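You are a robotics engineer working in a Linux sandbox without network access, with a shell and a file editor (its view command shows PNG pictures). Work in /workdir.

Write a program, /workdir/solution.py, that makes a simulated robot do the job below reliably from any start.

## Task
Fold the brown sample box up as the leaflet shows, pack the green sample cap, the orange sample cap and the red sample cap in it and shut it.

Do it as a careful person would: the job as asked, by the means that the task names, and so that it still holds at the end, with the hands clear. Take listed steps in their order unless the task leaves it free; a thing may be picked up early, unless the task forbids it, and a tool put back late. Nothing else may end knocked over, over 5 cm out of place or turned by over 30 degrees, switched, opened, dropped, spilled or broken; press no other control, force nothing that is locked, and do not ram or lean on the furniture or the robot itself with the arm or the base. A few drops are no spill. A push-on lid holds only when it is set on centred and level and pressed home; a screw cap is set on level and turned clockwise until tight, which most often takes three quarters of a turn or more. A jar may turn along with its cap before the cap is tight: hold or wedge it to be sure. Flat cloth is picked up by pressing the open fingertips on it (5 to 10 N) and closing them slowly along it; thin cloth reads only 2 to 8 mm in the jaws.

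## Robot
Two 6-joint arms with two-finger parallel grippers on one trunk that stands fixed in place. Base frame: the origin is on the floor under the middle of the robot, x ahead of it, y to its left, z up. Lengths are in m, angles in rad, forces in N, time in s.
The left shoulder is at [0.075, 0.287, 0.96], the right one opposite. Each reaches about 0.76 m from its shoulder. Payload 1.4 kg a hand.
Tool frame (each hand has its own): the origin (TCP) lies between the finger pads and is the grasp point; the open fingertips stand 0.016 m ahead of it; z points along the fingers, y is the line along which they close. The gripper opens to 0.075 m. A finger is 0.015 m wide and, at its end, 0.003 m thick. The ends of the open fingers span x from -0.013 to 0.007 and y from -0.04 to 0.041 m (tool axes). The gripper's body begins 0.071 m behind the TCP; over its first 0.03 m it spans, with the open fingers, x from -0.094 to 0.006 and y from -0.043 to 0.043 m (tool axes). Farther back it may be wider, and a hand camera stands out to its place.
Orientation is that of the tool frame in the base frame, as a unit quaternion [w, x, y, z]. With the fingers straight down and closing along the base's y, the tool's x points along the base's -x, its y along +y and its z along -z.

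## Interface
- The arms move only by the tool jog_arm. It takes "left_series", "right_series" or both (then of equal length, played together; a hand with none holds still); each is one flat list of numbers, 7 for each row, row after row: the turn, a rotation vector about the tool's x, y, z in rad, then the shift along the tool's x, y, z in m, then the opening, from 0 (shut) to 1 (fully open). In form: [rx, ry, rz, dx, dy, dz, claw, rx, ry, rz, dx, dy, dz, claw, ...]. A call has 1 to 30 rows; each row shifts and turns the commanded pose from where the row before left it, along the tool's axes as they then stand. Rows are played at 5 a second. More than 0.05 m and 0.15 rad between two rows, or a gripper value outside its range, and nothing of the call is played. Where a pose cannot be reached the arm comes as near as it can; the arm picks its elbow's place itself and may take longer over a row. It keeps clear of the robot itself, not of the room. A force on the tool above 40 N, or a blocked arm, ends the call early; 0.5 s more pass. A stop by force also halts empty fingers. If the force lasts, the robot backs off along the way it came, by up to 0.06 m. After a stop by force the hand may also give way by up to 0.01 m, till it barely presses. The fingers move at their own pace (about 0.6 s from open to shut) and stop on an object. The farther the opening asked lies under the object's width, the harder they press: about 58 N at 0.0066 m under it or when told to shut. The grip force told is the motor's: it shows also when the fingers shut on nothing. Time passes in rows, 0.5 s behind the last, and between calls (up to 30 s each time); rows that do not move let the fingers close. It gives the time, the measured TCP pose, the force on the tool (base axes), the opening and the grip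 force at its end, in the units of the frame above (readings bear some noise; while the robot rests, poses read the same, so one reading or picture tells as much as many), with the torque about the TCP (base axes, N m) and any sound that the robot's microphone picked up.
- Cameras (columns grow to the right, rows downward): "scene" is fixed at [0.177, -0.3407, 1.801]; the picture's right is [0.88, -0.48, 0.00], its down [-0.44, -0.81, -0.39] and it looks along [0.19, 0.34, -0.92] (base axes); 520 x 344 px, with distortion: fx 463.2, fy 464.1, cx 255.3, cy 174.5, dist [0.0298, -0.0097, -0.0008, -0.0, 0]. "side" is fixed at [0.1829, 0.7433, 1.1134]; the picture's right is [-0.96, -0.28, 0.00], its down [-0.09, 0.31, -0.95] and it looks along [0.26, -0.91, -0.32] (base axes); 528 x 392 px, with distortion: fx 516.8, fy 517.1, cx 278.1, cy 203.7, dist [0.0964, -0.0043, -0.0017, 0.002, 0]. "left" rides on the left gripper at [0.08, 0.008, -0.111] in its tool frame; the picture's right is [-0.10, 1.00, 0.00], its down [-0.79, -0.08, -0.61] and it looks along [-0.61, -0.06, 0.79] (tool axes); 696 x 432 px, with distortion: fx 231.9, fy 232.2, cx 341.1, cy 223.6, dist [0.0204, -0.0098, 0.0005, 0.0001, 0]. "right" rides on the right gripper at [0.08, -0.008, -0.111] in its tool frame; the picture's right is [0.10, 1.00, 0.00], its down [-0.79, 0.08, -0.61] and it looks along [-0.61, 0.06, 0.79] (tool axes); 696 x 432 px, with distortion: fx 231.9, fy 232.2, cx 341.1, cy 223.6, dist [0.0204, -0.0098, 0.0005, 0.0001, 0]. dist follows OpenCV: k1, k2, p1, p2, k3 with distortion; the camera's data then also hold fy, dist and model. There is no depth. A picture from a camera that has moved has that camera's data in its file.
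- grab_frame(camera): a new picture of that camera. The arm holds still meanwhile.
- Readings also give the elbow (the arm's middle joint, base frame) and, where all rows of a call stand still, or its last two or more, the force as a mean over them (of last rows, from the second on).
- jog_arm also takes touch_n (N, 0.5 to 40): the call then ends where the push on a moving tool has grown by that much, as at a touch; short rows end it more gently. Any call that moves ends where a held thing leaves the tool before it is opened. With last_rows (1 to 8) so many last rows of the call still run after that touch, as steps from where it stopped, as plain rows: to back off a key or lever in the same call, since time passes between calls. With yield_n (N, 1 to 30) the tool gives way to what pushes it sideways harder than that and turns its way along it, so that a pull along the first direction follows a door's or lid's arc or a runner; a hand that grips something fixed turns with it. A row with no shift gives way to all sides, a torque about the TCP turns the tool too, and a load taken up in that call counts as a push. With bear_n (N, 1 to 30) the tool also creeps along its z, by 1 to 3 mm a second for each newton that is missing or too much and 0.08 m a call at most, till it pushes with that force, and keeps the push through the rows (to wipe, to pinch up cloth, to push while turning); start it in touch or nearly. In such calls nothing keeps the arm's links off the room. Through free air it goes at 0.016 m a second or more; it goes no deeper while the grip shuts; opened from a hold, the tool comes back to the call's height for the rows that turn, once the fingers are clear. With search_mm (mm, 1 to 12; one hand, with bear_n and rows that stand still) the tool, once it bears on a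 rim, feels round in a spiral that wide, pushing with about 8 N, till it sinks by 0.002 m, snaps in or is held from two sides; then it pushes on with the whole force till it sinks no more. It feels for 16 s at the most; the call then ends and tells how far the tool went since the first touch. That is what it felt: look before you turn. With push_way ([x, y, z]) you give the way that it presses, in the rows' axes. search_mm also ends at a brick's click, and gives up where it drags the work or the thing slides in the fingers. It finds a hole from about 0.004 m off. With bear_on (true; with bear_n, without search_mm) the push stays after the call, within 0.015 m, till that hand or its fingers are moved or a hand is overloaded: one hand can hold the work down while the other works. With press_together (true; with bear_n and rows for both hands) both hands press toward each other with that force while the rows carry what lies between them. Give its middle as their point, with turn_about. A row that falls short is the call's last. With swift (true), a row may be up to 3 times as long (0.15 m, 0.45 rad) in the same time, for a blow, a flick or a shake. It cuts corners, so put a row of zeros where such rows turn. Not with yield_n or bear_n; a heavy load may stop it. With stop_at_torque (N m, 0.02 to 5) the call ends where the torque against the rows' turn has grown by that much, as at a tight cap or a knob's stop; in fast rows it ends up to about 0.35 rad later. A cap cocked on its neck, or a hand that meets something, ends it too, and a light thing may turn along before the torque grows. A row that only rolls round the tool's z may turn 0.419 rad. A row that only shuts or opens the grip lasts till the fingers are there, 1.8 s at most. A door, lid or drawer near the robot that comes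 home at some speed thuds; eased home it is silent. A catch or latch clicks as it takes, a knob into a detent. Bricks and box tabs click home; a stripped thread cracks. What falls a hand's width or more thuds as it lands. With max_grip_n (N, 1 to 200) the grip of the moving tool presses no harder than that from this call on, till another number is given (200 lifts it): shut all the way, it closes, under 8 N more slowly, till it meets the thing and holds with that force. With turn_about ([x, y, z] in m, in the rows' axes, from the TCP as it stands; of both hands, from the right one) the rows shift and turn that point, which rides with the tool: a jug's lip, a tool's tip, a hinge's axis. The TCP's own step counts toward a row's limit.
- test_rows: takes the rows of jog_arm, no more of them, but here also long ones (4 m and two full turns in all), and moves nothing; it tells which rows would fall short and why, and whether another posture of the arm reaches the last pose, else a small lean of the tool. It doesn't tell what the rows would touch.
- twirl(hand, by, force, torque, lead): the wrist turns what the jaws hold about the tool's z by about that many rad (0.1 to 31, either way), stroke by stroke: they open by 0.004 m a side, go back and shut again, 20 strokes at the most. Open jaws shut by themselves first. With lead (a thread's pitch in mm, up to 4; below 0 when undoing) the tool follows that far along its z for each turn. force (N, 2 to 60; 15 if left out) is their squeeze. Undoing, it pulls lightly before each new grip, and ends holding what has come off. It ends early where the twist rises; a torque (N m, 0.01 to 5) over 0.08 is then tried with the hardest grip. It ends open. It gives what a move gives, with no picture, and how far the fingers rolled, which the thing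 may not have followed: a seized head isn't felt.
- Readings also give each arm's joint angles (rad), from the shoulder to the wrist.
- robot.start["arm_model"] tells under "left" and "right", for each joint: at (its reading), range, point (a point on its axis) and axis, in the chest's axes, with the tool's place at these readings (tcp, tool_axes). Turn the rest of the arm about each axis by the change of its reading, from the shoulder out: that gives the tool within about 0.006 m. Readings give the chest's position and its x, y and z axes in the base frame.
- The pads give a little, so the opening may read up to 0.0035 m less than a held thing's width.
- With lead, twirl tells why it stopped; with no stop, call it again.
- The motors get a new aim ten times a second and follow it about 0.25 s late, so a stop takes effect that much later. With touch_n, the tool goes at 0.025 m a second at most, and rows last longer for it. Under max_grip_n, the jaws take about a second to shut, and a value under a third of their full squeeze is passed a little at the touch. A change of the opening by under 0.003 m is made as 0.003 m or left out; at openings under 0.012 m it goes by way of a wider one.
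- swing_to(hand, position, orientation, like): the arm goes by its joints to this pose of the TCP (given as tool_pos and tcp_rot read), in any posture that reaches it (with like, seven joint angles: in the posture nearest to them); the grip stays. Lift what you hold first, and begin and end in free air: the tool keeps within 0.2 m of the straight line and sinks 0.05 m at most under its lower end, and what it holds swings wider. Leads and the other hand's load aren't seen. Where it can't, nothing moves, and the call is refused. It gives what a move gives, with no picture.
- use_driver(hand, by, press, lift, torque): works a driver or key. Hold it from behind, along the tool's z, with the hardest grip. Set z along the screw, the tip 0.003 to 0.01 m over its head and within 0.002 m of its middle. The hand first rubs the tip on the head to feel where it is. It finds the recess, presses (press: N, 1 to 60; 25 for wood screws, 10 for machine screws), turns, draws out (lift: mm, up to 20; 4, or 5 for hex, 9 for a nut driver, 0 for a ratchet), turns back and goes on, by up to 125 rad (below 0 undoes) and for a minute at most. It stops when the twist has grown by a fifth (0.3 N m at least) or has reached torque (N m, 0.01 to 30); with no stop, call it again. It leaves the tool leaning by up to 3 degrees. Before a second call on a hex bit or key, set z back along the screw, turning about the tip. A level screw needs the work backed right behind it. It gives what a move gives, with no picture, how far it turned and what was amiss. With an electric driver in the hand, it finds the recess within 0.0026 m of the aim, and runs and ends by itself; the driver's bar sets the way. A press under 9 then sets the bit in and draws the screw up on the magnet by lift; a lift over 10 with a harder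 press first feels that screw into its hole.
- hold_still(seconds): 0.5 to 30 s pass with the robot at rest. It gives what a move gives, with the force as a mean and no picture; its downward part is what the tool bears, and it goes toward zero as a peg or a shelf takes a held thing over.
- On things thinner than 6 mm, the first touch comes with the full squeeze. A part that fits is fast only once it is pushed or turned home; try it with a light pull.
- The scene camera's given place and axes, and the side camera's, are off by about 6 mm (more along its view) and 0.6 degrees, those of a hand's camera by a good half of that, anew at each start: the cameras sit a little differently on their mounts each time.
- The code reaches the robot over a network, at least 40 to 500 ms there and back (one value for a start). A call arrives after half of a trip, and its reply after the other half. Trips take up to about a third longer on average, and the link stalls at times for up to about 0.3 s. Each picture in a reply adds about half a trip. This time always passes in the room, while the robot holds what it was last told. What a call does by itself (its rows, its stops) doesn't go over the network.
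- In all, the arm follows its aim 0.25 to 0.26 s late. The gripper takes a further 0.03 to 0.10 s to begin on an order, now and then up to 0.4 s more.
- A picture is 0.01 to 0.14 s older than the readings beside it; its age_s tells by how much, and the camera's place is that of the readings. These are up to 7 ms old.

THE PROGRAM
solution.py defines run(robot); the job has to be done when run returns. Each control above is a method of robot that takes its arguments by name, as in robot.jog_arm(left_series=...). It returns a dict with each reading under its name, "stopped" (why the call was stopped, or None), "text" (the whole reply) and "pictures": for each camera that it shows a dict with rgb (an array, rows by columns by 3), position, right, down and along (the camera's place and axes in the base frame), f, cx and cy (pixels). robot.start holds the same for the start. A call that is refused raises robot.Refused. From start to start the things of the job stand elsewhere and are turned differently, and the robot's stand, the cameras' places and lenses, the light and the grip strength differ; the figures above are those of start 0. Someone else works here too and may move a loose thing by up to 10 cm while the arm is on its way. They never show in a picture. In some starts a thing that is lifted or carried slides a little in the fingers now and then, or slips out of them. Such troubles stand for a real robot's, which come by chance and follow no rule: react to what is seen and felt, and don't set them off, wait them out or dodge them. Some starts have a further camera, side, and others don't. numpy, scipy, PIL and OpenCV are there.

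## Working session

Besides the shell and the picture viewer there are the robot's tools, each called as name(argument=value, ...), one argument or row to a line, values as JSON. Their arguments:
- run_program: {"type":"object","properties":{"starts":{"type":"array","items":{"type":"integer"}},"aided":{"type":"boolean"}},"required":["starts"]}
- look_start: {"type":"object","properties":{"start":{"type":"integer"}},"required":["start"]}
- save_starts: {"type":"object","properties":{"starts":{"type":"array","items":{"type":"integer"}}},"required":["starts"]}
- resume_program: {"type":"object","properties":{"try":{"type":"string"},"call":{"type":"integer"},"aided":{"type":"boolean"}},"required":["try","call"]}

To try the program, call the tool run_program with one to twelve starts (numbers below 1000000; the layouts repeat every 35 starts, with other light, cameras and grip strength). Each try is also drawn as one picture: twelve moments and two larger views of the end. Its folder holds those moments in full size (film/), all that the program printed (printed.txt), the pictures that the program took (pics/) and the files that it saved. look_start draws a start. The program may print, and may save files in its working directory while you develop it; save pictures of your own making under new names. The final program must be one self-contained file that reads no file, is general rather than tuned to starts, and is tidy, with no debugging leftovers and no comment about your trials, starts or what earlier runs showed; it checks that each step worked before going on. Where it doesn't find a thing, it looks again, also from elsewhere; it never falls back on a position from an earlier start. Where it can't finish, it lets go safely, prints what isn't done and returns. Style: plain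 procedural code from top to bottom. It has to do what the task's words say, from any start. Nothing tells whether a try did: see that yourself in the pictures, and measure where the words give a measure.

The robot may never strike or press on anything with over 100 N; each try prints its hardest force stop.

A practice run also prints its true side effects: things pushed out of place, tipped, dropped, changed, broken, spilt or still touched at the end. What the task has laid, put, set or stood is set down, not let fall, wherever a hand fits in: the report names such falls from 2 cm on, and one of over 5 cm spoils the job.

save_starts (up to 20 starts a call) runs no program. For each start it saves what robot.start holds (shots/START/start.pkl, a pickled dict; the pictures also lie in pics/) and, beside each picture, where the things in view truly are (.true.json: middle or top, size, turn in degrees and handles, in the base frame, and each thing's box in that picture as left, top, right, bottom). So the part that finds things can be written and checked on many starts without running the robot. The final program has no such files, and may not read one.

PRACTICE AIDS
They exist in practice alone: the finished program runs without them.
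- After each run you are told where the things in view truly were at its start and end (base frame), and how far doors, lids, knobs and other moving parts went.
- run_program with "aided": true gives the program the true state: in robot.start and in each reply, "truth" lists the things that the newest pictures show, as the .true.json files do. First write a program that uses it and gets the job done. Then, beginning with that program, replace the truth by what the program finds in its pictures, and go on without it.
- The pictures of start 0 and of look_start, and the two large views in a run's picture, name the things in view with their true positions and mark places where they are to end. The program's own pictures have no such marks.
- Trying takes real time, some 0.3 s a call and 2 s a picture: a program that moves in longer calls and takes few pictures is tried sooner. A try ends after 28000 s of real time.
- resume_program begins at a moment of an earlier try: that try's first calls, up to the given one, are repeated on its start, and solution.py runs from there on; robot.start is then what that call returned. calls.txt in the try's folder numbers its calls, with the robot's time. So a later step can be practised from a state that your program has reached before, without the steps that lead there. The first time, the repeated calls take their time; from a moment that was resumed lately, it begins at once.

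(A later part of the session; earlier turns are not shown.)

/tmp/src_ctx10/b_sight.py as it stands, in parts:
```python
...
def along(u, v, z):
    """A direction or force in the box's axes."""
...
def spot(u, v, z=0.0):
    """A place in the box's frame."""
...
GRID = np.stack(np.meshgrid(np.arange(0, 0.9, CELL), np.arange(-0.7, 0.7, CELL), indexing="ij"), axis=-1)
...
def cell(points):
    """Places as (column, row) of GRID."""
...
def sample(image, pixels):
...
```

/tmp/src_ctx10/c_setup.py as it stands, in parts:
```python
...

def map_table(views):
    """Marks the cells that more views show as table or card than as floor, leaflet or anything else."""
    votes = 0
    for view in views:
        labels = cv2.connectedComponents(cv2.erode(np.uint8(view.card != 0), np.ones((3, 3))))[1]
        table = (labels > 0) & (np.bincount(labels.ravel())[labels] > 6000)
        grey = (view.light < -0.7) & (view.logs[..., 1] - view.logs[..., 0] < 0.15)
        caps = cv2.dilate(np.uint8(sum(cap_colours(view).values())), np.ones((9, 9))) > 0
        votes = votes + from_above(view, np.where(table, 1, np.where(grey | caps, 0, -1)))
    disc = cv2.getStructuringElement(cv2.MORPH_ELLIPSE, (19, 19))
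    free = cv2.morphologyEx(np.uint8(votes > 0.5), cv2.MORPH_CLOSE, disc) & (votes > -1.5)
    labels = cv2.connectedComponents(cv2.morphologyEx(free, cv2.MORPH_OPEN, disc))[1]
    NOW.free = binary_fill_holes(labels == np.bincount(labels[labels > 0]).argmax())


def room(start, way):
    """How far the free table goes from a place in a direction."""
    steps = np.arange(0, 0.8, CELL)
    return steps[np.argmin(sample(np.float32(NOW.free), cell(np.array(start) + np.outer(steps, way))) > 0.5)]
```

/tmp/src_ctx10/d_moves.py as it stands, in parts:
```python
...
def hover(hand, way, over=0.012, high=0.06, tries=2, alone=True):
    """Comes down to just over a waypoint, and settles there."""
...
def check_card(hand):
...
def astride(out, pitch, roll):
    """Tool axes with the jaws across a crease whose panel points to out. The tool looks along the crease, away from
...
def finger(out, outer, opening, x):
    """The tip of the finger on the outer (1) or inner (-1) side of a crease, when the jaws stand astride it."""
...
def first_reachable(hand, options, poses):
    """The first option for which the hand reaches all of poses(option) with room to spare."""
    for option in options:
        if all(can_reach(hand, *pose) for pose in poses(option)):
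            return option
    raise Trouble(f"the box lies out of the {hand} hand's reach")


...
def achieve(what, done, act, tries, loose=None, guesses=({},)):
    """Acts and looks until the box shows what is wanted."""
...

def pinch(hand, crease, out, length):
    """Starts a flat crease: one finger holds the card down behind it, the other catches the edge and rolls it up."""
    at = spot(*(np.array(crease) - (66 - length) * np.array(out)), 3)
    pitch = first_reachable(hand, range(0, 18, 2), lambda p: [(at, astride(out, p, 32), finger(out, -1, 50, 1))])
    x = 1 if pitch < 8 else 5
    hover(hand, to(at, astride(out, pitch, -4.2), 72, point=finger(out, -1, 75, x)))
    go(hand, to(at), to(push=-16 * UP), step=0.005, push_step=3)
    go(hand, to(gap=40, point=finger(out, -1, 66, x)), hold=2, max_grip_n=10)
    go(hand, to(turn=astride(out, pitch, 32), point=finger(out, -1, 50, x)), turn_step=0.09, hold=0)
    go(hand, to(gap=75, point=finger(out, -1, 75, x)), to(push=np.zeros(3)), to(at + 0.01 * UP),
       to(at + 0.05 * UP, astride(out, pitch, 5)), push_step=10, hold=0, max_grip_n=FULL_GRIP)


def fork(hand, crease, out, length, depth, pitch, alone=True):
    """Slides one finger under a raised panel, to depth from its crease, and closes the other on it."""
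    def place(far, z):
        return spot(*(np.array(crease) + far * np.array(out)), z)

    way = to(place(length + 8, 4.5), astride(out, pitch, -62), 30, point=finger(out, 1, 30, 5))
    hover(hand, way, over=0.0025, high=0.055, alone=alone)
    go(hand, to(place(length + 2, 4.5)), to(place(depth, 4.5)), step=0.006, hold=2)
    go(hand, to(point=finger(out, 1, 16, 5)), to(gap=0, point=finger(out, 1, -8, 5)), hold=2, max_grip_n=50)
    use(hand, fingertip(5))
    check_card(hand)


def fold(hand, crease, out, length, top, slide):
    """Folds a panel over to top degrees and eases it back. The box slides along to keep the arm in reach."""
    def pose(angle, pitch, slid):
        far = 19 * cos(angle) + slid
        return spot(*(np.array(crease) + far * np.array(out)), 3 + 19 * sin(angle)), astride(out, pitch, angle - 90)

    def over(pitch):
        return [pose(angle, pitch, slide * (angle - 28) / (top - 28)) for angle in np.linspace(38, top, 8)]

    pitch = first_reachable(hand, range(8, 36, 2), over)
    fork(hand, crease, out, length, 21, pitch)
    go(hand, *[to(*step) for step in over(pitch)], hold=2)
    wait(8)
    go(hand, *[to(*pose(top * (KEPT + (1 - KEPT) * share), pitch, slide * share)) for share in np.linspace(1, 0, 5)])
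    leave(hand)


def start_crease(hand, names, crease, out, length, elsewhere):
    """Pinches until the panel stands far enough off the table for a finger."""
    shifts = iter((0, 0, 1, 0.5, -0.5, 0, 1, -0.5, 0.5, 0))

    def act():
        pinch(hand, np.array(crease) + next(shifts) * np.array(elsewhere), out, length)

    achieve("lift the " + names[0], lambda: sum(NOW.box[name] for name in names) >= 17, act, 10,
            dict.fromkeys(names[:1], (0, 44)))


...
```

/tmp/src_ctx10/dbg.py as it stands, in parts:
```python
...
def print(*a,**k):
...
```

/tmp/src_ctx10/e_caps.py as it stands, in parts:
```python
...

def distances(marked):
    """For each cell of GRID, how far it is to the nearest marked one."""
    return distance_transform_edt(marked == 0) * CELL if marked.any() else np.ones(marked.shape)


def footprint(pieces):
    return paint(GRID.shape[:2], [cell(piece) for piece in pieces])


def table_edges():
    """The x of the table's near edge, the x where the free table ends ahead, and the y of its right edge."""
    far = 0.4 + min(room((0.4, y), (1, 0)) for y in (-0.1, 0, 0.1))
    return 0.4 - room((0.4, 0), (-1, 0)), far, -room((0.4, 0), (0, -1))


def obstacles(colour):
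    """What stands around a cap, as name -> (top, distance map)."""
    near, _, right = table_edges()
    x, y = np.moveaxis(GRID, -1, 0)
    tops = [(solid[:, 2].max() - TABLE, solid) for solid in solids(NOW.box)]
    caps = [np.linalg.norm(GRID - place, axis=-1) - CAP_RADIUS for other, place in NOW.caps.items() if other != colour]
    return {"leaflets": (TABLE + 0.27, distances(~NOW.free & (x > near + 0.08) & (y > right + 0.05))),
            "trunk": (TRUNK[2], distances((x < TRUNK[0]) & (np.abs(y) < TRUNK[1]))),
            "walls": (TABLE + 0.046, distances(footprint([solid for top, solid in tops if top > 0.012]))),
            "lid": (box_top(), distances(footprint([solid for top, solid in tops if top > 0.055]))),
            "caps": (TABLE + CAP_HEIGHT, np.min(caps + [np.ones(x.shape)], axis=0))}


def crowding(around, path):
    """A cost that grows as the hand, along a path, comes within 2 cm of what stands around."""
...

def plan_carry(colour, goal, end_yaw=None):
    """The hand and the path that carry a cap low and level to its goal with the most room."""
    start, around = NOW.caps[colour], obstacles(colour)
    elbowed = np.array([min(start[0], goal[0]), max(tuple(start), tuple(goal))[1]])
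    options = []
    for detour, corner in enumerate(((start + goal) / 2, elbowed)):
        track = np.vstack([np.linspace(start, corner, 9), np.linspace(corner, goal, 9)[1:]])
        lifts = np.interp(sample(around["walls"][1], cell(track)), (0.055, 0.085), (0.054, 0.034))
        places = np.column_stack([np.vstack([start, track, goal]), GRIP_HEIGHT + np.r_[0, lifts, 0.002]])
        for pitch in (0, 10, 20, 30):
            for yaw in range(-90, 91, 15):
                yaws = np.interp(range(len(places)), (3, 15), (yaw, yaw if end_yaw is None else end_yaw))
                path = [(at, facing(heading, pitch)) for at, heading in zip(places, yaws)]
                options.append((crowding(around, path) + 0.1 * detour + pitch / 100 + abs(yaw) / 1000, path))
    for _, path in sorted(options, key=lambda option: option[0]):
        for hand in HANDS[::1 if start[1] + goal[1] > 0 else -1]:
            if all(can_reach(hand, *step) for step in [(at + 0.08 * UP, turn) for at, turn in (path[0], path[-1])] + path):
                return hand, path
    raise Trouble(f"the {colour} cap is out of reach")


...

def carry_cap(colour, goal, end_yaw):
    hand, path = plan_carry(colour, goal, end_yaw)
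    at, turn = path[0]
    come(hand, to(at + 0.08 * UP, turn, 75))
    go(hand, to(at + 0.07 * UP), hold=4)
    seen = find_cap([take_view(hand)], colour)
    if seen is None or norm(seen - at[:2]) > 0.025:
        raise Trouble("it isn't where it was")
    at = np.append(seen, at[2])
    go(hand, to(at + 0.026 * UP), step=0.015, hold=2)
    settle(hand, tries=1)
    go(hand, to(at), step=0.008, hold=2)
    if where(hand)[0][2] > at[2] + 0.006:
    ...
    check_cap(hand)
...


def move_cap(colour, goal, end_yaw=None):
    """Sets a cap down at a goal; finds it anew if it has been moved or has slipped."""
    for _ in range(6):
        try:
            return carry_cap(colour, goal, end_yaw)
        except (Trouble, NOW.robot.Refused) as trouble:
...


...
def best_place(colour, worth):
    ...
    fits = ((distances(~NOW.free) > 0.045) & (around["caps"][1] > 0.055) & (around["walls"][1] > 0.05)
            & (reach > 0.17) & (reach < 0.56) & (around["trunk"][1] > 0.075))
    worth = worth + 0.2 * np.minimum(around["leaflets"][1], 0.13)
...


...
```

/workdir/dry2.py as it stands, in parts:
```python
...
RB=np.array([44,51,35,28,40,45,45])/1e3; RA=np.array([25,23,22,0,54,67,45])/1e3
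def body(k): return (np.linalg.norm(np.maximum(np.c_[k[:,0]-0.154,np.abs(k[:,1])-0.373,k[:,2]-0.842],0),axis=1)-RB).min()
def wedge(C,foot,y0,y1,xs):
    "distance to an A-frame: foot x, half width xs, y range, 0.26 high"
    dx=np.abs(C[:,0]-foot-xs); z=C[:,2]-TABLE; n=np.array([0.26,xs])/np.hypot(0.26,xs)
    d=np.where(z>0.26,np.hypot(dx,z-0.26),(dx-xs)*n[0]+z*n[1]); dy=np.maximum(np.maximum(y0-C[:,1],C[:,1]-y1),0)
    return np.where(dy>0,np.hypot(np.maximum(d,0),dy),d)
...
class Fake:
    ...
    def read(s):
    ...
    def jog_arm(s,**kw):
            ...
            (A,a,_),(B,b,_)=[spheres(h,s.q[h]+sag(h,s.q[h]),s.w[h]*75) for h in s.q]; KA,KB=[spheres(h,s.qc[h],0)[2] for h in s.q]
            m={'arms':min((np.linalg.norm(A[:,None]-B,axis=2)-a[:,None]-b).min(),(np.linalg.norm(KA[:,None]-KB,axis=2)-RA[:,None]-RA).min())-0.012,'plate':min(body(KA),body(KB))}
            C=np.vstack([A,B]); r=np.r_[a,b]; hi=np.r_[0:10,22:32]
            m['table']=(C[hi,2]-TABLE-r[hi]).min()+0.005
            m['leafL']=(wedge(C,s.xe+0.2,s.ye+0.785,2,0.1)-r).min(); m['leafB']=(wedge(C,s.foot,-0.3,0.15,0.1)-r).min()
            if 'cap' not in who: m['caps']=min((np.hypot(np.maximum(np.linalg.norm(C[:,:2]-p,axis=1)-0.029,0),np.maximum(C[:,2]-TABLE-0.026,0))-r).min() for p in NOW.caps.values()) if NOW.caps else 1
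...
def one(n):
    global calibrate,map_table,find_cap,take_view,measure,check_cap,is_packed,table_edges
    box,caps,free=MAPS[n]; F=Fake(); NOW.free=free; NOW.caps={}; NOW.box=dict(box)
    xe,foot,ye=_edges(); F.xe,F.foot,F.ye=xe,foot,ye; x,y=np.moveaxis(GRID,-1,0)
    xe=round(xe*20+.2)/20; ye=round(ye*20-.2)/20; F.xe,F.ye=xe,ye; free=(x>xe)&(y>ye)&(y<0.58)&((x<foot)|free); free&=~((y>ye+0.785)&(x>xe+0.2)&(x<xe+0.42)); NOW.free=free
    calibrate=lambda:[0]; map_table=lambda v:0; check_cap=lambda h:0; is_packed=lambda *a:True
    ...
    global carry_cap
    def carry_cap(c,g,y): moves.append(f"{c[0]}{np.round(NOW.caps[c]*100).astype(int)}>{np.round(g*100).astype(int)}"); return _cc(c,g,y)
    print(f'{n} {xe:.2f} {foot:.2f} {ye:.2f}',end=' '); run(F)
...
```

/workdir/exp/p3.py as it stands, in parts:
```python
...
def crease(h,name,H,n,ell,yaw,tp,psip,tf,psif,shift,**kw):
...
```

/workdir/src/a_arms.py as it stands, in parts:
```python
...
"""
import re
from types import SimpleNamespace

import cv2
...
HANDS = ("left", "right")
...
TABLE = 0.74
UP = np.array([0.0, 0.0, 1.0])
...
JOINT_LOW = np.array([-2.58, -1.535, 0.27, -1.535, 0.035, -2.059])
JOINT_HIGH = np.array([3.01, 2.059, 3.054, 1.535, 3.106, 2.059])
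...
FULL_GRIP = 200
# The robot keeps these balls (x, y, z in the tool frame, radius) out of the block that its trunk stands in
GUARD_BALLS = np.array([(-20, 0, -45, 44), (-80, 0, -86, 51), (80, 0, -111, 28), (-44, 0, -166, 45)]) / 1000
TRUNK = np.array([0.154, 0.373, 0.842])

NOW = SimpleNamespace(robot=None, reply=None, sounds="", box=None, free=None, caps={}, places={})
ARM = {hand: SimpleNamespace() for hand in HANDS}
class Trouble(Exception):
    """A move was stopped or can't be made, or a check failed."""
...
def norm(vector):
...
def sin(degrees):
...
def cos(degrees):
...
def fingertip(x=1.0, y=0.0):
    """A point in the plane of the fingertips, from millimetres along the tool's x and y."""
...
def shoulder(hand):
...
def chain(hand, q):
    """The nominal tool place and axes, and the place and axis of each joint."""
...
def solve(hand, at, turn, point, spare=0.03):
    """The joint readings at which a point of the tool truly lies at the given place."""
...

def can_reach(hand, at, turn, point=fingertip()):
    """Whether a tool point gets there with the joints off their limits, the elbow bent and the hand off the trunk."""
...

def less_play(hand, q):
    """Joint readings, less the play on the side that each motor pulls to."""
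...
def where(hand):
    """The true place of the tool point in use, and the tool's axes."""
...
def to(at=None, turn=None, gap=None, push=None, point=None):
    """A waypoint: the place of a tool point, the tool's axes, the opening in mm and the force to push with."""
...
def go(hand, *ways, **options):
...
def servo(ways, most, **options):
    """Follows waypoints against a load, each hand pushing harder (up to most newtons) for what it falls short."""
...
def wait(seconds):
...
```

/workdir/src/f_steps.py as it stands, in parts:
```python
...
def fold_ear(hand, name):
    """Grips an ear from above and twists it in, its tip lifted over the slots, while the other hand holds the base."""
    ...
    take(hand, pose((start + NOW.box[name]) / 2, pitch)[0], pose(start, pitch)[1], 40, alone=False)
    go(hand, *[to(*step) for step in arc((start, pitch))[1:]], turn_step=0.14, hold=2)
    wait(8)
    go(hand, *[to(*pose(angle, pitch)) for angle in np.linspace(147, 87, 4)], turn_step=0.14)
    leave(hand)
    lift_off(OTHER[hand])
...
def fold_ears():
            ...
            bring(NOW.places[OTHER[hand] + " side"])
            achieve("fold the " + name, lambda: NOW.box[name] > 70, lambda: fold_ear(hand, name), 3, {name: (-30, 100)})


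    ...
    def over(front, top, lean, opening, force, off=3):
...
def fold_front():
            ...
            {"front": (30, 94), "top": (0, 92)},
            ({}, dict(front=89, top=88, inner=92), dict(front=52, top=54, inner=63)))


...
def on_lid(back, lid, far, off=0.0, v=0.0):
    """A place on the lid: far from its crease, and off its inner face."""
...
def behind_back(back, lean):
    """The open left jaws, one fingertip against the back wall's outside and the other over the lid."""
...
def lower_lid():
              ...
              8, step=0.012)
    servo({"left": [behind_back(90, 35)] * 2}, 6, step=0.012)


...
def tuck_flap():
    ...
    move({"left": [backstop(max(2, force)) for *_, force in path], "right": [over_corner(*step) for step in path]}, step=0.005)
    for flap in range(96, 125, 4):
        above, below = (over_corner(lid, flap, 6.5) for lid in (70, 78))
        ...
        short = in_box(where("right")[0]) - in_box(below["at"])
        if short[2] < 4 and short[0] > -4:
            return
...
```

View /workdir/runs/061_start1/film/09_1335s.png

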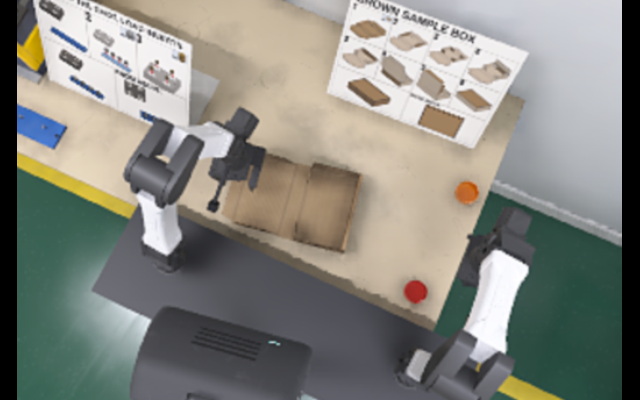

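```bash
cd /workdir; cp -r src /tmp/src_ctx12a; python3 - <<'E'
def sub(f,a,b,n=1):
    s=open(f).read(); assert s.count(a)>=1,(f,a); assert n==0 or s.count(a)==n,(f,a,s.count(a)); open(f,'w').write(s.replace(a,b))
A='src/a_arms.py'; C='src/c_setup.py'; D='src/d_moves.py'; E='src/e_caps.py'; F='src/f_steps.py'
sub(A,'''# The robot keeps these balls (x, y, z in the tool frame, radius) out of the block that its trunk stands in
GUARD_BALLS = np.array([(-20, 0, -45, 44), (-80, 0, -86, 51), (80, 0, -111, 28), (-44, 0, -166, 45)]) / 1000
TRUNK = np.array([0.154, 0.373, 0.842])

NOW = SimpleNamespace(robot=None, reply=None, sounds="", box=None, free=None, caps={}, places={})''',
'''# The robot keeps these balls (x, y, z in the tool frame, radius) off its shoulders and the block under its trunk
GUARD_BALLS = np.array([(-15, 0, -47, 49), (-69, 0, -87, 61), (85, 0, -124, 33), (-44, 0, -166, 45)]) / 1000
TRUNK = np.array([0.144, 0.414, 0.85])
LEAFLET_TOP = TABLE + 0.27

NOW = SimpleNamespace(robot=None, reply=None, sounds="", box=None, free=None, leaflets=None, caps={}, places={})''')
s=open(A).read(); a=s.index('def can_reach'); b=s.index('def less_play')
s=s[:a]+'''def clearance(hand, at, turn, point=fingertip()):
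    """How far the arm keeps off the robot and the leaflets; far below zero for a joint near its limit."""
    try:
        q = solve(hand, at, turn, point, spare=0.1)
    except Trouble:
        return -1
    place, axes, origins, _ = chain(hand, q)
    balls = place + GUARD_BALLS[:, :3] @ axes.T
    to_trunk = np.linalg.norm(np.maximum(np.abs(balls) - TRUNK, 0), axis=1)
    to_shoulder = np.linalg.norm(np.maximum(np.abs(balls - shoulder(hand)) - 0.048 * UP, 0), axis=1) - 0.04
    wrist = np.array([0.3 * origins[2] + 0.7 * origins[3], origins[3], origins[4]])
    to_leaflets = np.maximum(sample(NOW.leaflets, cell(wrist)), wrist[:, 2] - LEAFLET_TOP) - 0.045
    return min((np.minimum(to_trunk, to_shoulder) - GUARD_BALLS[:, 3]).min(), to_leaflets.min()) if q[2] > 0.62 else -1


def can_reach(hand, at, turn):
    return clearance(hand, at, turn) > 0.011


'''+s[b:]; open(A,'w').write(s)
sub(D,'''    """The first option for which the hand reaches all of poses(option) with room to spare."""
    for option in options:
        if all(can_reach(hand, *pose) for pose in poses(option)):
            return option
    raise Trouble(f"the box lies out of the {hand} hand's reach")''','''    """The first option for which the hand reaches all of poses(option) with room to spare, else the roomiest."""
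    rooms = []
    for option in options:
        rooms.append(min(clearance(hand, *pose) for pose in poses(option)))
        if rooms[-1] > 0.018:
            break
    if max(rooms) < -0.005:
        raise Trouble(f"the box lies out of the {hand} hand's reach")
    return options[np.argmax(rooms)]''')
# leaflet map
s=open(E).read(); a=s.index('def distances'); b=s.index('def footprint'); dist=s[a:b]; s=s[:a]+s[b:]
a=s.index('def table_edges'); b=s.index('def obstacles'); edges=s[a:b]; s=s[:a]+s[b:]; open(E,'w').write(s)
sub(E,'''    near, _, right = table_edges()
    x, y = np.moveaxis(GRID, -1, 0)
    tops''','''    x, y = np.moveaxis(GRID, -1, 0)
    tops''')
sub(E,'(TABLE + 0.27, distances(~NOW.free & (x > near + 0.08) & (y > right + 0.05)))','(LEAFLET_TOP, NOW.leaflets)')
s=open(C).read(); a=s.index('def map_table'); b=s.index('def room'); mt=s[a:b]; rm=s[b:]
mt=mt.rstrip()+'''
    near, _, right = table_edges()
    NOW.leaflets = distances(~NOW.free & (GRID[..., 0] > near + 0.08) & (GRID[..., 1] > right + 0.05))
'''
open(C,'w').write(s[:a]+dist+rm.rstrip()+'\n\n\n'+edges+mt)
# fold: check the fork's poses too
sub(D,'''def fork(hand, crease, out, length, depth, pitch, alone=True):
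    """Slides one finger under a raised panel, to depth from its crease, and closes the other on it."""
    def place(far, z):
        return spot(*(np.array(crease) + far * np.array(out)), z)

    way = to(place(length + 8, 4.5), astride(out, pitch, -62), 30, point=finger(out, 1, 30, 5))
    hover(hand, way, over=0.0025, high=0.055, alone=alone)
    go(hand, to(place(length + 2, 4.5)), to(place(depth, 4.5)), step=0.006, hold=2)
''','''def lying_low(crease, out, far, pitch):
    """The place, axes and point of a hand whose lower fingertip skims the table, far from a crease."""
    return spot(*(np.array(crease) + far * np.array(out)), 4.5), astride(out, pitch, -62), finger(out, 1, 30, 5)


def fork(hand, crease, out, length, depth, pitch, alone=True):
    """Slides one finger under a raised panel, to depth from its crease, and closes the other on it."""
    at, turn, point = lying_low(crease, out, length + 8, pitch)
    hover(hand, to(at, turn, 30, point=point), over=0.0025, high=0.055, alone=alone)
    go(hand, *[to(lying_low(crease, out, far, pitch)[0]) for far in (length + 2, depth)], step=0.006, hold=2)
''')
sub(D,'pitch = first_reachable(hand, range(8, 36, 2), over)','pitch = first_reachable(hand, range(8, 36, 2), lambda p: over(p) + [lying_low(crease, out, length + 8, p)])')
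# pinch variations
sub(D,'def pinch(hand, crease, out, length):','def pinch(hand, crease, out, length, roll, grip):')
sub(D,'astride(out, pitch, -4.2), 72','astride(out, pitch, roll), 72')
sub(D,'hold=2, max_grip_n=10)','hold=2, max_grip_n=grip)')
sub(D,'''    """Pinches until the panel stands far enough off the table for a finger."""
    shifts = iter((0, 0, 1, 0.5, -0.5, 0, 1, -0.5, 0.5, 0))

    def act():
        pinch(hand, np.array(crease) + next(shifts) * np.array(elsewhere), out, length)

    achieve("lift the " + names[0], lambda: sum(NOW.box[name] for name in names) >= 17, act, 10,
            dict.fromkeys(names[:1], (0, 44)))''','''    """Pinches, each time a little differently, until the panel's edge stands high enough for a finger."""
    manners = zip(cycle((0, 0, 1, 0.5, -0.5)), cycle((-4.2, -4.2, -5.7, -3.2)), cycle((10, 10, 13)))

    def act():
        shift, roll, grip = next(manners)
        pinch(hand, np.array(crease) + shift * np.array(elsewhere), out, length, roll, grip)

    achieve("lift the " + names[0], lambda: length * sin(sum(NOW.box[name] for name in names)) > 9.5, act, 16,
            dict.fromkeys(names[:1], (0, 44)))''')
sub(A,'import re\n','import re\nfrom itertools import cycle\n')
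# ears
sub(F,'''turn_step=0.14, hold=2)
    wait(8)
''','''turn_step=0.14, hold=2)
    check_card(hand)
    wait(8)
''')
sub(F,'''lambda: NOW.box[name] > 70, lambda: fold_ear(hand, name), 3, {name: (-30, 100)})
''','''lambda: NOW.box[name] > 50, lambda: fold_ear(hand, name), 4, {name: (-30, 100)})
            NOW.box[name] = 87
''')
sub(F,'''            ({}, dict(front=89, top=88, inner=92), dict(front=52, top=54, inner=63)))
''','''            ({}, dict(front=89, top=89, inner=91), dict(front=52, top=54, inner=63)))
    NOW.box.update(front=89, top=89, inner=91)
''')
# lid
sub(F,'''    servo({"left": [behind_back(90, 35)] * 2}, 6, step=0.012)
''','''    go("left", dict(behind_back(90, 35), push=along(-1.5, 0, -3.5)), step=0.012, hold=3)
''')
sub(F,'range(96, 125, 4)','range(100, 125, 6)')
sub(F,'short[0] > -4','short[0] > -7')
# caps
sub(E,'''def plan_carry(colour, goal, end_yaw=None):
    """The hand and the path that carry a cap low and level to its goal with the most room."""''','''def plan_carry(colour, goal, end_yaw, tried):
    """The hand and the path that carry a cap low and level to its goal with the most room, by a grip not yet tried."""''')
sub(E,'''                options.append((crowding(around, path) + 0.1 * detour + pitch / 100 + abs(yaw) / 1000, path))
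    for _, path in sorted(options, key=lambda option: option[0]):''','''                likeness = sum(max(0, 1 - abs(yaw - other) / 40) for other in tried)
                options.append((crowding(around, path) + likeness + 0.1 * detour + pitch / 100 + abs(yaw) / 1000, yaw, path))
    for _, yaw, path in sorted(options, key=lambda option: option[0]):''')
sub(E,'''+ path):
                return hand, path''','''+ path):
                tried.append(yaw)
                return hand, path''')
sub(E,'''def carry_cap(colour, goal, end_yaw):
    hand, path = plan_carry(colour, goal, end_yaw)
''','''def carry_cap(colour, hand, path):
''')
sub(E,'''    for _ in range(6):
        try:
            return carry_cap(colour, goal, end_yaw)''','''    tried = []
    for _ in range(7):
        try:
            return carry_cap(colour, *plan_carry(colour, goal, end_yaw, tried))''')
sub(E,'(reach > 0.17)','(reach > 0.21)')
sub('dry2.py','''def carry_cap(c,g,y): moves.append(f"{c[0]}{np.round(NOW.caps[c]*100).astype(int)}>{np.round(g*100).astype(int)}"); return _cc(c,g,y)''','''def carry_cap(c,h,p): moves.append(f"{c[0]}{np.round(NOW.caps[c]*100).astype(int)}>{np.round(p[-1][0][:2]*100).astype(int)}"); return _cc(c,h,p)''')
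sub('dry2.py','NOW.free=free\n    calibrate','NOW.free=free; NOW.leaflets=distances(~free&(x>xe+0.08)&(y>ye+0.05))\n    calibrate')
s=open('dry2.py').read(); a=s.index('def body(k)'); b=s.index('def wedge')
s=s[:a]+'''def body(h,q):
    p,R=chain(h,q)[:2]; k=p+GUARD_BALLS[:,:3]@R.T
    return (np.minimum(np.linalg.norm(np.maximum(np.abs(k)-TRUNK,0),axis=1),np.linalg.norm(np.maximum(np.abs(k-shoulder(h))-0.048*UP,0),axis=1)-0.04)-GUARD_BALLS[:,3]).min()
'''+s[b:]
s=s.replace("min(body(KA),body(KB))","min(body(h,s.qc[h]) for h in s.q)")
s=s.replace("    d=np.where(z>0.26,np.hypot(dx,z-0.26),(dx-xs)*n[0]+z*n[1]);","    d=np.maximum(dx-xs,z-0.26);").replace("wedge(C,s.xe+0.2,","wedge(C,s.xe+0.225,").replace("(x>xe+0.2)&","(x>xe+0.225)&")
open('dry2.py','w').write(s)
E
time ./d2.sh | cut -c1-170
```

```text
0 0.20 0.66 -0.40 t1179 g[31 23]>[28 41] o[52-22]>[57-36] r[35-22]>[26-36] g[28 41]>[25-18]
      arms 3 close_lid<shut l[34  2 77] r[ 35 -11  78]
1 0.15 0.64 -0.35 t1148 g[25 27]>[23 45] o[53-18]>[52-30] r[39-27]>[61-30] g[23 45]>[22-12]
      leafB -20 carry_cap<carry_cap<move_cap<pack r[40  0 80]
      leafB -19 come<carry_cap<carry_cap<move_cap l[27 30 91] r[ 61 -30  83]
      leafB -3 carry_cap<carry_cap<move_cap<clear_way r[ 61 -30  75]
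      arms 3 close_lid<shut l[34  7 77] r[35 -6 78]
2 0.20 0.60 -0.50 t1116 g[37 23]>[30 41] o[42-38]>[42-41] g[30 41]>[25-18]
      leafL -18 come<hover<take<fold_ear l[47 16 82]
      leafL -5 come<hover<fork<fold l[27 30 91] r[ 38 -13  80]
      leafL -3 come<carry_cap<carry_cap<move_cap l[30 41 83] r[ 27 -34  91]
      leafL -3 come<hover<pinch<start_crease l[27 30 91] r[34 -7 80]
      leafL -3 survey<start_crease<stand_up<fold_wings l[38 20 87] r[38 -9 87]
      table 2 fork<fold<stand_up<fold_wings l[34  9 74]
      table 2 fork<fold<stand_up<fold_sides l[41  6 74]
      arms 3 close_lid<shut l[34  2 77] r[ 35 -11  78]
3 0.15 0.63 -0.40 t1155 g[32 28]>[24 40] o[22-24]>[52-36] r[37-28]>[58-30] g[24 40]>[24-18]
      arms 3 close_lid<shut l[34  2 77] r[ 35 -11  78]
4 0.25 0.72 -0.35 t1190 g[42 37]>[30 45] o[62-12]>[60-30] r[48-17]>[30-30] g[30 45]>[30-14]
      arms 3 close_lid<shut l[37  7 77] r[39 -6 78]
5 0.20 0.67 -0.35 t1174 g[40 30]>[48 32] o[36-15]>[57-30] r[38-26]>[27-30] g[48 32]>[25-14]
      arms 3 close_lid<shut l[34  7 77] r[35 -6 78]
6 0.20 0.69 -0.40 t1178 g[33 31]>[30 41] o[29-22]>[26-36] r[38-23]>[57-36] g[30 41]>[25-18]
      arms 3 close_lid<shut l[34  2 77] r[ 35 -11  78]
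7 0.30 0.73 -0.35 t1176 g[50 37]>[35 45] o[36-16]>[60-30] r[45-27]>[61-22] g[35 45]>[35-14]
      arms 3 close_lid<shut l[42  7 77] r[44 -6 78]
8 0.15 0.62 -0.35 t1142 g[24 33]>[23 45] o[52-11]>[52-30] r[38-23]>[60-28] g[23 45]>[22-12]
      leafB -45 carry_cap<carry_cap<move_cap<clear_way r[ 60 -28  75]
      leafB -45 carry_cap<carry_cap<move_cap<pack r[ 60 -28  75]
      leafB -45 come<carry_cap<carry_cap<move_cap l[27 30 91] r[ 60 -28  83]
      leafB -33 drag_stroke<fold_sides l[44 22 78] r[ 43 -12  78]
      arms 3 close_lid<shut l[34  7 77] r[35 -6 78]
9 0.20 0.62 -0.35 t1173 g[31 24]>[26 45] o[27-20]>[27-30] r[46-26]>[57-30] g[26 45]>[25-14]
      leafB -3 carry_cap<carry_cap<move_cap<pack r[ 57 -30  75]
      leafB -3 come<carry_cap<carry_cap<move_cap l[27 30 91] r[ 57 -30  83]
      arms 3 close_lid<shut l[34  7 77] r[35 -6 78]
      leafB 7 carry_cap<carry_cap<move_cap<clear_way r[ 57 -30  75]
10 0.25 0.72 -0.35 t1177 g[34 28]>[30 45] o[44-19]>[60-30] r[53-19]>[30-30] g[30 45]>[30-14]
      arms 3 close_lid<shut l[37  7 77] r[39 -6 78]
11 0.25 0.73 -0.50 t1150 g[38 21]>[34 41] o[35-27]>[30-39] r[46-37]>[46-41] g[34 41]>[30-18]
      leafL -8 come<hover<take<fold_ear l[48 16 82]
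      arms 3 close_lid<shut l[37  2 77] r[ 39 -11  78]
12 0.20 0.69 -0.30 t1139 o[36-9]>[62-26] r[46-11]>[27-26] g[42 44]>[25-14]
      arms 3 close_lid<shut l[34  7 77] r[35 -6 78]
13 0.20 0.68 -0.40 t1165 g[34 28]>[30 41] o[40-29]>[57-36] r[28-32]>[26-36] g[30 41]>[25-18]
      arms 3 close_lid<shut l[34  2 77] r[ 35 -11  78]
14 0.15 0.61 -0.45 t1156 g[44 12]>[24 40] o[27-29]>[39-40] r[46-35]>[47-39] g[24 40]>[24-18]
      leafL -6 come<get_behind<push_lid_upright<raise_lid l[31 20 84]
      leafL -4 fork<fold<stand_up<fold_wings l[31 20 74]
      leafL -4 hover<fork<fold<stand_up l[31 22 75]
      leafL -4 come<hover<fork<fold l[31 22 80] r[ 27 -34  91]
      leafL 1 get_behind<push_lid_upright<raise_lid<fold_back l[32 14 76]
      arms 3 close_lid<shut l[34  2 77] r[ 35 -11  78]
      leafL 4 come<hover<pinch<start_crease l[27 30 91] r[34 -7 80]
      leafL 5 come<hover<take<fold_ear l[48 16 82]
      leafL 6 come<get_behind<push_lid_upright<lower_lid l[31 17 90]
15 0.25 0.71 -0.40 t1140 g[42 34]>[34 41] o[55-19]>[60-36] r[32-22]>[30-36] g[34 41]>[30-18]
      arms 3 close_lid<shut l[37  2 77] r[ 39 -11  78]
16 0.15 0.62 -0.40 t1173 g[32 26]>[24 40] o[25-23]>[52-36] r[42-25]>[60-34] g[24 40]>[24-18]
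      leafB -32 drag_stroke<fold_sides l[38 17 78] r[37 -8 78]
      leafB -29 carry_cap<carry_cap<move_cap<pack r[40 -5 80]
      leafB -26 come<carry_cap<carry_cap<move_cap l[27 30 91] r[ 60 -34  83]
      leafB -16 carry_cap<carry_cap<move_cap<clear_way r[ 60 -34  78]
      arms 3 close_lid<shut l[34  2 77] r[ 35 -11  78]
17 0.20 0.68 -0.40 t1179 g[40 20]>[30 41] o[52-23]>[57-36] r[33-29]>[26-36] g[30 41]>[25-18]
      arms 3 close_lid<shut l[34  2 77] r[ 35 -11  78]
18 0.25 0.79 -0.45 t1169 g[45 34]>[34 41] o[55-15]>[47-40] r[35-32]>[30-39] g[34 41]>[30-18]
      leafL -9 carry_cap<carry_cap<move_cap<clear_way l[45 34 78]
      leafL -9 come<carry_cap<carry_cap<move_cap l[45 34 83] r[ 27 -34  91]
      arms 3 close_lid<shut l[37  2 77] r[ 39 -11  78]
19 0.20 0.59 -0.35 t1157 g[43 30]>[48 32] o[28-11]>[27-30] r[39-14]>[54-30] g[48 32]>[25-14]
      leafB -0 drag_stroke<fold_sides l[31 13 74] r[53 -4 74]
      arms 3 close_lid<shut l[34  7 77] r[35 -6 78]
20 0.30 0.78 -0.50 t1125 g[50 20]>[40 41] r[44-30]>[44-41] g[40 41]>[35-18]
      arms 3 close_lid<shut l[42  2 77] r[ 44 -11  78]
      leafL 4 come<carry_cap<carry_cap<move_cap l[50 20 83] r[ 27 -34  91]
21 0.15 0.62 -0.40 t1171 g[33 30]>[24 40] o[26-19]>[52-36] r[43-22]>[58-29] g[24 40]>[24-18]
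      arms 3 close_lid<shut l[34  2 77] r[ 35 -11  78]
22 0.25 0.74 -0.45 t1190 g[49 24]>[34 41] o[54-25]>[47-40] r[30-28]>[30-39] g[34 41]>[30-18]
      arms 3 close_lid<shut l[37  2 77] r[ 39 -11  78]
23 0.25 0.74 -0.30 t1177 g[46 32]>[30 46] o[48-11]>[62-26] r[34-21]>[30-26] g[30 46]>[30-14]
      caps -1 fork<fold<stand_up<fold_wings r[ 37 -12  74]
      arms 3 close_lid<shut l[37  7 77] r[39 -6 78]
24 0.30 0.78 -0.45 t1178 g[41 21]>[37 41] r[55-31]>[47-40] g[37 41]>[35-18]
      arms 3 close_lid<shut l[42  2 77] r[ 44 -11  78]
25 0.25 0.75 -0.45 t1187 g[36 21]>[32 41] o[58-23]>[47-40] r[34-28]>[30-39] g[32 41]>[30-18]
      arms 3 close_lid<shut l[37  2 77] r[ 39 -11  78]
26 0.25 0.74 -0.45 t1188 g[42 24]>[34 41] o[46-18]>[30-39] r[46-35]>[47-40] g[34 41]>[30-18]
      arms 3 close_lid<shut l[37  2 77] r[ 39 -11  78]
27 0.20 0.70 -0.45 t1121 g[40 21]>[30 41] o[37-26]>[44-40] r[28-33]>[26-38] g[30 41]>[25-18]
      leafL -0 come<carry_cap<carry_cap<move_cap l[30 41 83] r[ 27 -34  91]
      arms 3 close_lid<shut l[34  2 77] r[ 35 -11  78]
28 0.25 0.72 -0.30 t1193 g[42 36]>[30 46] o[56-10]>[62-26] r[31-11]>[30-26] g[30 46]>[30-14]
      caps -1 fork<fold<stand_up<fold_wings r[ 37 -12  74]
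      arms 3 close_lid<shut l[37  7 77] r[39 -6 78]
29 0.25 0.74 -0.50 t1169 g[48 22]>[34 41] o[32-30]>[30-39] g[34 41]>[30-18]
      leafL -13 come<carry_cap<carry_cap<move_cap l[48 22 83] r[ 27 -34  91]
      leafL -8 come<hover<take<fold_ear l[48 16 82]
      arms 3 close_lid<shut l[37  2 77] r[ 39 -11  78]
30 0.15 0.70 -0.35 t1161 g[41 28]>[48 32] o[34-19]>[52-30] r[56-21]>[60-28] g[48 32]>[22-12]
      arms 3 close_lid<shut l[34  7 77] r[35 -6 78]
      leafL 3 carry_cap<carry_cap<move_cap<fold_back l[ 22 -12  80]
      leafL 3 come<carry_cap<carry_cap<move_cap l[48 32 83] r[ 27 -34  91]
31 0.30 0.78 -0.45 t1198 g[41 22]>[37 41] o[41-25]>[47-40] r[51-26]>[55-39] g[37 41]>[35-18]
      arms 3 close_lid<shut l[42  2 77] r[ 44 -11  78]
32 0.30 0.77 -0.45 t1195 g[40 18]>[37 41] o[41-33]>[46-40] r[54-34]>[55-40] g[37 41]>[35-18]
      arms 3 close_lid<shut l[42  2 77] r[ 44 -11  78]
33 0.20 0.73 -0.45 t1153 g[44 27]>[30 41] r[35-33]>[28-40] g[30 41]>[25-18]
      leafL -0 come<carry_cap<carry_cap<move_cap l[30 41 83] r[ 27 -34  91]
      arms 3 close_lid<shut l[34  2 77] r[ 35 -11  78]
34 0.30 0.77 -0.40 t1212 g[52 29]>[40 41] o[55-24]>[60-27] r[44-30]>[60-36] g[40 41]>[35-18]
      arms 3 close_lid<shut l[42  2 77] r[ 44 -11  78]
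real	3m15.799s
user	6m18.897s
sys	0m0.928s
```

```bash
cd /workdir; cat > wing.py <<'E'
exec(open('ld.py').read())
for h,a in ARM.items(): a.error=np.zeros(17)
NOW.leaflets=np.ones(GRID.shape[:2])
def wing_pose(s,w,g,flip,far=92,A=48):
    d=along(cos(A),0,sin(A)); e=along(-sin(A)*sin(w),s*cos(w),cos(A)*sin(w))
    z=-(cos(g)*d+sin(g)*e); x=flip*(sin(g)*d-cos(g)*e)
    return on_lid(A,0,far,0,s*97)+0.02*e, np.array([x,np.cross(z,x),z]).T
def qm(h,at,R):
    try: q=solve(h,at,R,fingertip(),spare=0)
    except Trouble: return -99
    return np.degrees(min((q-JOINT_LOW).min(),(JOINT_HIGH-q).min(),q[2]-0.52))
if __name__=='__main__':
  for yaw in (98,75,55,30,0,120,150,180):
    for x in (0.35,0.42):
      for y in (-0.05,):
        NOW.box=dict(x=x,y=y,yaw=yaw); out=[]
        for s in (1,-1):
            res=[]
            for h in HANDS:
                for flip in (1,-1):
                    for g in (20,30,45,60,90):
                        P=[wing_pose(s,w,g,flip) for w in np.linspace(0,150,7)]
                        m=min(qm(h,*p) for p in P)
                        if m>3: res.append(f"{h[0]}{flip:+d}g{g}:{m:.0f}/{min(clearance(h,*p) for p in P)*1e3:.0f}")
            out.append(' '.join(res))
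        print(yaw,x,y,'| L',out[0],'| R',out[1])
E
python3 wing.py
```

```text
98 0.35 -0.05 | L l+1g45:7/-53 | R l+1g20:13/136
98 0.42 -0.05 | L l+1g20:4/-1000 | R 
75 0.35 -0.05 | L  | R 
75 0.42 -0.05 | L  | R 
55 0.35 -0.05 | L  | R 
55 0.42 -0.05 | L  | R 
30 0.35 -0.05 | L  | R 
30 0.42 -0.05 | L  | R 
0 0.35 -0.05 | L  | R 
0 0.42 -0.05 | L  | R 
120 0.35 -0.05 | L l+1g20:27/-18 l+1g30:36/-30 l+1g45:30/-53 l+1g60:11/-61 | R l+1g20:28/87 l+1g30:32/81 l+1g45:7/75
120 0.42 -0.05 | L l+1g20:24/-16 l+1g30:30/-30 l+1g45:25/-53 l+1g60:4/-1000 | R l+1g20:38/148 l+1g30:18/144
150 0.35 -0.05 | L l+1g20:31/-18 l+1g30:15/-30 r-1g20:5/-1000 | R l+1g20:10/46 l+1g30:17/44 l+1g45:28/45 l+1g60:9/53
150 0.42 -0.05 | L l+1g20:40/-16 l+1g30:22/-30 | R l+1g20:26/98 l+1g30:33/101 l+1g45:25/109 l+1g60:4/-1000
180 0.35 -0.05 | L  | R 
180 0.42 -0.05 | L  | R r+1g20:7/24
```

```bash
cd /workdir; python3 - <<'E'
import cv2,glob
fs=sorted(glob.glob('runs/061_start1/film/09*')+glob.glob('v/*leaf*')+glob.glob('pics/*leaf*')+glob.glob('runs/00[0-3]*/*leaf*')); print(fs)
E
ls v | head -50; ls runs/000* runs/001* 2>/dev/null | head -30
```

```text
['runs/061_start1/film/09_1335s.png']
a.png
all.png
all2.png
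allside.png
d1.txt
d2.txt
m.png
s0_left.png
s0_right.png
s0_scene.png
s0_side.png
```

```bash
cd /workdir; python3 - <<'E'
exec(open('wing.py').read().split("if __name__")[0])
for x in (0.35,0.42):
  NOW.box=dict(x=x,y=-0.05,yaw=135)
  for w in np.linspace(0,150,7):
    at,R=wing_pose(1,w,30,1); q=solve('left',at,R,fingertip(),0); p,A,O,_=chain('left',q)
    print(w,np.round(at,3),np.round(np.degrees(q)),np.round(clearance('left',at,R)*1e3),np.round(p+GUARD_BALLS[:,:3]@A.T,2).tolist())
E
```

```text
0.0 [ 0.157 -0.023  0.84 ] [100.  35. 109.  43. 140. -21.] -41.0 [[0.1, -0.03, 0.88], [0.05, -0.08, 0.88], [0.08, 0.06, 0.96], [0.0, -0.05, 0.94]]
25.0 [ 0.163 -0.026  0.846] [ 92.  32. 102.  50. 128.  -6.] -5.0 [[0.12, -0.04, 0.89], [0.09, -0.1, 0.92], [0.09, 0.05, 0.97], [0.04, -0.07, 0.98]]
50.0 [ 0.17  -0.026  0.851] [ 84.  28. 100.  51. 116.   6.] 10.0 [[0.15, -0.04, 0.91], [0.14, -0.1, 0.95], [0.09, 0.05, 0.97], [0.1, -0.07, 1.02]]
75.0 [ 0.178 -0.022  0.853] [ 75.  22. 104.  47. 103.  17.] 23.0 [[0.17, -0.03, 0.92], [0.19, -0.07, 0.97], [0.1, 0.06, 0.97], [0.16, -0.05, 1.04]]
100.0 [ 0.184 -0.016  0.854] [ 65.  15. 113.  39.  89.  28.] 34.0 [[0.19, -0.01, 0.92], [0.23, -0.04, 0.97], [0.11, 0.06, 0.97], [0.2, -0.0, 1.04]]
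125.0 [ 0.188 -0.009  0.851] [ 55.   9. 125.  26.  76.  41.] 37.0 [[0.2, 0.01, 0.91], [0.26, 0.01, 0.95], [0.11, 0.07, 0.97], [0.23, 0.05, 1.02]]
150.0 [ 0.189 -0.002  0.847] [ 47.   4. 141.   8.  65.  58.] 30.0 [[0.21, 0.04, 0.9], [0.26, 0.06, 0.93], [0.11, 0.07, 0.97], [0.24, 0.11, 0.99]]
0.0 [ 0.227 -0.023  0.84 ] [ 88.  31. 115.  26. 140. -38.] -30.0 [[0.17, -0.03, 0.88], [0.12, -0.08, 0.88], [0.15, 0.06, 0.96], [0.07, -0.05, 0.94]]
25.0 [ 0.233 -0.026  0.846] [ 82.  31. 104.  40. 128. -20.] 9.0 [[0.19, -0.04, 0.89], [0.16, -0.1, 0.92], [0.16, 0.05, 0.97], [0.11, -0.07, 0.98]]
50.0 [ 0.24  -0.026  0.851] [ 74.  29.  98.  46. 115.  -6.] 44.0 [[0.22, -0.04, 0.91], [0.21, -0.1, 0.95], [0.16, 0.05, 0.97], [0.17, -0.07, 1.02]]
75.0 [ 0.248 -0.022  0.853] [ 65.  26.  98.  47. 101.   6.] 69.0 [[0.24, -0.03, 0.92], [0.26, -0.07, 0.97], [0.17, 0.06, 0.97], [0.23, -0.05, 1.04]]
100.0 [ 0.254 -0.016  0.854] [ 55.  22. 103.  42.  87.  18.] 87.0 [[0.26, -0.01, 0.92], [0.3, -0.04, 0.97], [0.18, 0.06, 0.97], [0.27, -0.0, 1.04]]
125.0 [ 0.258 -0.009  0.851] [ 46.  18. 113.  32.  73.  32.] 93.0 [[0.27, 0.01, 0.91], [0.33, 0.01, 0.95], [0.18, 0.07, 0.97], [0.3, 0.05, 1.02]]
150.0 [ 0.259 -0.002  0.847] [ 38.  15. 127.  15.  61.  49.] 90.0 [[0.28, 0.04, 0.9], [0.33, 0.06, 0.93], [0.18, 0.07, 0.97], [0.31, 0.11, 0.99]]
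```

```bash
cd /workdir; python3 - <<'E'
exec(open('wing.py').read().split("if __name__")[0])
def ev(h,P):
    m=99;wx=9
    for at,R in P:
        try: q=solve(h,at,R,fingertip(),spare=0)
        except Trouble: return -99,0,0
        m=min(m,np.degrees(min((q-JOINT_LOW).min(),(JOINT_HIGH-q).min(),q[2]-0.52))); p,A,O,_=chain(h,q); wx=min(wx,O[3:5,0].min(),(p+GUARD_BALLS[:,:3]@A.T)[:,0].min())
    return m,wx,min(clearance(h,*p) for p in P)
for A in (46,):
  for yaw in (90,98,106,114,122):
    for x in (0.38,0.42,0.45):
      for y in (-0.08,0.0,0.06):
        NOW.box=dict(x=x,y=y,yaw=yaw); out=[]
        for s in (1,-1):
            res=[]
            for g in (15,22,30,40,50,60):
                m,wx,c=ev('left',[wing_pose(s,w,g,1,A=A) for w in np.linspace(0,150,7)])
                if m>8 and c>0: res.append(f"g{g}:{m:.0f}/{wx*100:.0f}/{c*1e3:.0f}")
            out.append(' '.join(res))
        if out[0] : print(A,yaw,x,y,'| L',out[0],'| R',out[1])
E
```

```text
46 106 0.45 -0.08 | L g15:13/15/3 | R 
```

```bash
cd /workdir; python3 - <<'E'
exec(open('wing.py').read().split("if __name__")[0])
def good(h,at,R):
    try: q=solve(h,at,R,fingertip(),spare=0.14)
    except Trouble: return False
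    p,A,O,_=chain(h,q)
    return min(O[3:5,0].min(),(p+GUARD_BALLS[:,:3]@A.T)[:,0].min())>0.15 and clearance(h,at,R)>0.018
W=np.arange(0,151,10)
for A in (46,):
  for yaw in (98,110,120):
    for x in (0.35,0.39,0.43):
      for y in (-0.05,0.0):
        NOW.box=dict(x=x,y=y,yaw=yaw); out=[]
        for s in (1,-1):
            res=[]
            for flip in (1,-1):
              for g in (0,10,20,35,50):
                ok=np.array([good('left',*wing_pose(s,w,g,flip,A=A)) for w in W])
                if ok[0] or ok[-1]:
                    a=f"0-{W[np.argmin(ok)-1]}" if ok[0] else ''; b=f"{W[len(W)-np.argmin(ok[::-1])]}-" if ok[-1] and not ok.all() else ''
                    res.append(f"{'+' if flip>0 else '-'}g{g}:{a}{b}")
            out.append(' '.join(res))
        print(yaw,x,y,'| L',out[0],'\n             | R',out[1])
E
```

```text
98 0.35 -0.05 | L +g0:60- +g10:60- +g20:70- +g35:70- +g50:70- 
             | R +g0:0-140 +g10:0-150 +g20:0-150 +g35:70- +g50:90- -g0:90- -g10:100- -g20:100- -g35:110- -g50:120-
98 0.35 0.0 | L +g0:60- +g10:70- +g20:70- +g35:70- +g50:70- 
             | R +g0:0-130 +g10:0-140 +g35:70- +g50:80- -g0:80- -g10:80- -g20:90- -g35:90- -g50:110-
98 0.39 -0.05 | L +g0:20- +g10:40- +g20:50- +g35:50- -g0:0-70 
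             | R +g0:0-140 +g10:0-140 +g20:50- +g35:80- +g50:90- -g0:90- -g10:90- -g20:100- -g35:100- -g50:110-
98 0.39 0.0 | L +g0:30- +g10:40- +g20:50- +g35:50- -g0:0-90 
             | R +g0:0-130 +g10:0-130 +g35:80- +g50:90- -g0:80- -g10:80- -g20:90- -g35:90- -g50:100-
98 0.43 -0.05 | L +g0:30- +g10:20- +g20:20- +g35:40- -g0:0-70 -g10:0-70 -g20:0-70 
             | R +g0:0-130 +g20:70- +g35:90- +g50:100- -g0:90- -g10:90- -g20:100- -g35:100- -g50:110-
98 0.43 0.0 | L +g0:40- +g10:30- +g20:30- +g35:40- -g0:0-90 -g10:0-90 -g20:0-80 
             | R +g0:0-120 +g35:90- +g50:100- -g0:80- -g10:80- -g20:90- -g35:90- -g50:100-
110 0.35 -0.05 | L +g20:80- +g35:70- +g50:70- 
             | R +g0:0-150 +g10:0-150 +g20:0-150 +g35:30- +g50:80- -g0:110- -g10:110- -g20:120- -g35:130- -g50:140-
110 0.35 0.0 | L +g20:80- +g35:70- +g50:70- 
             | R +g0:0-140 +g10:0-150 +g20:0-150 +g35:40- +g50:70- -g0:100- -g10:100- -g20:100- -g35:110- -g50:130-
110 0.39 -0.05 | L +g0:60- +g10:60- +g20:60- +g35:60- +g50:60- 
             | R +g0:0-150 +g10:0-150 +g20:0-150 +g35:60- +g50:90- -g0:110- -g10:110- -g20:110- -g35:120- -g50:130-
110 0.39 0.0 | L +g0:70- +g10:60- +g20:60- +g35:60- +g50:60- 
             | R +g0:0-140 +g10:0-150 +g20:0-150 +g35:60- +g50:80- -g0:100- -g10:100- -g20:100- -g35:110- -g50:120-
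110 0.43 -0.05 | L +g0:10- +g10:30- +g20:40- +g35:40- +g50:40- -g0:0-50 
             | R +g0:0-150 +g10:0-150 +g20:0-150 +g35:80- +g50:100- -g0:110- -g10:110- -g20:110- -g35:120- -g50:130-
110 0.43 0.0 | L +g0:20- +g10:40- +g20:40- +g35:40- +g50:40- -g0:0-60 
             | R +g0:0-140 +g10:0-150 +g20:0-150 +g35:70- +g50:90- -g0:100- -g10:100- -g20:100- -g35:110- -g50:120-
120 0.35 -0.05 | L +g35:120- +g50:90- 
             | R +g0:0-150 +g10:0-150 +g20:0-150 +g35:0-150 +g50:60- -g0:120- -g10:130- -g20:130- -g35:140-
120 0.35 0.0 | L +g35:120- +g50:90- 
             | R +g0:0-150 +g10:0-150 +g20:0-150 +g35:0-150 +g50:60- -g0:110- -g10:110- -g20:120- -g35:130- -g50:150-
120 0.39 -0.05 | L +g20:70- +g35:60- +g50:60- 
             | R +g0:0-150 +g10:0-150 +g20:0-150 +g35:0-150 +g50:80- -g0:120- -g10:120- -g20:130- -g35:140- -g50:150-
120 0.39 0.0 | L +g20:70- +g35:60- +g50:60- 
             | R +g0:0-150 +g10:0-150 +g20:0-150 +g35:0-150 +g50:70- -g0:110- -g10:110- -g20:120- -g35:130- -g50:140-
120 0.43 -0.05 | L +g0:50- +g10:50- +g20:50- +g35:50- +g50:40- 
             | R +g0:0-150 +g10:0-150 +g20:0-150 +g35:0-1040- +g50:90- -g0:120- -g10:120- -g20:130- -g35:140- -g50:150-
120 0.43 0.0 | L +g0:50- +g10:50- +g20:50- +g35:50- +g50:40- 
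             | R +g0:0-150 +g10:0-150 +g20:0-150 +g35:50- +g50:90- -g0:110- -g10:110- -g20:120- -g35:130- -g50:140-
```

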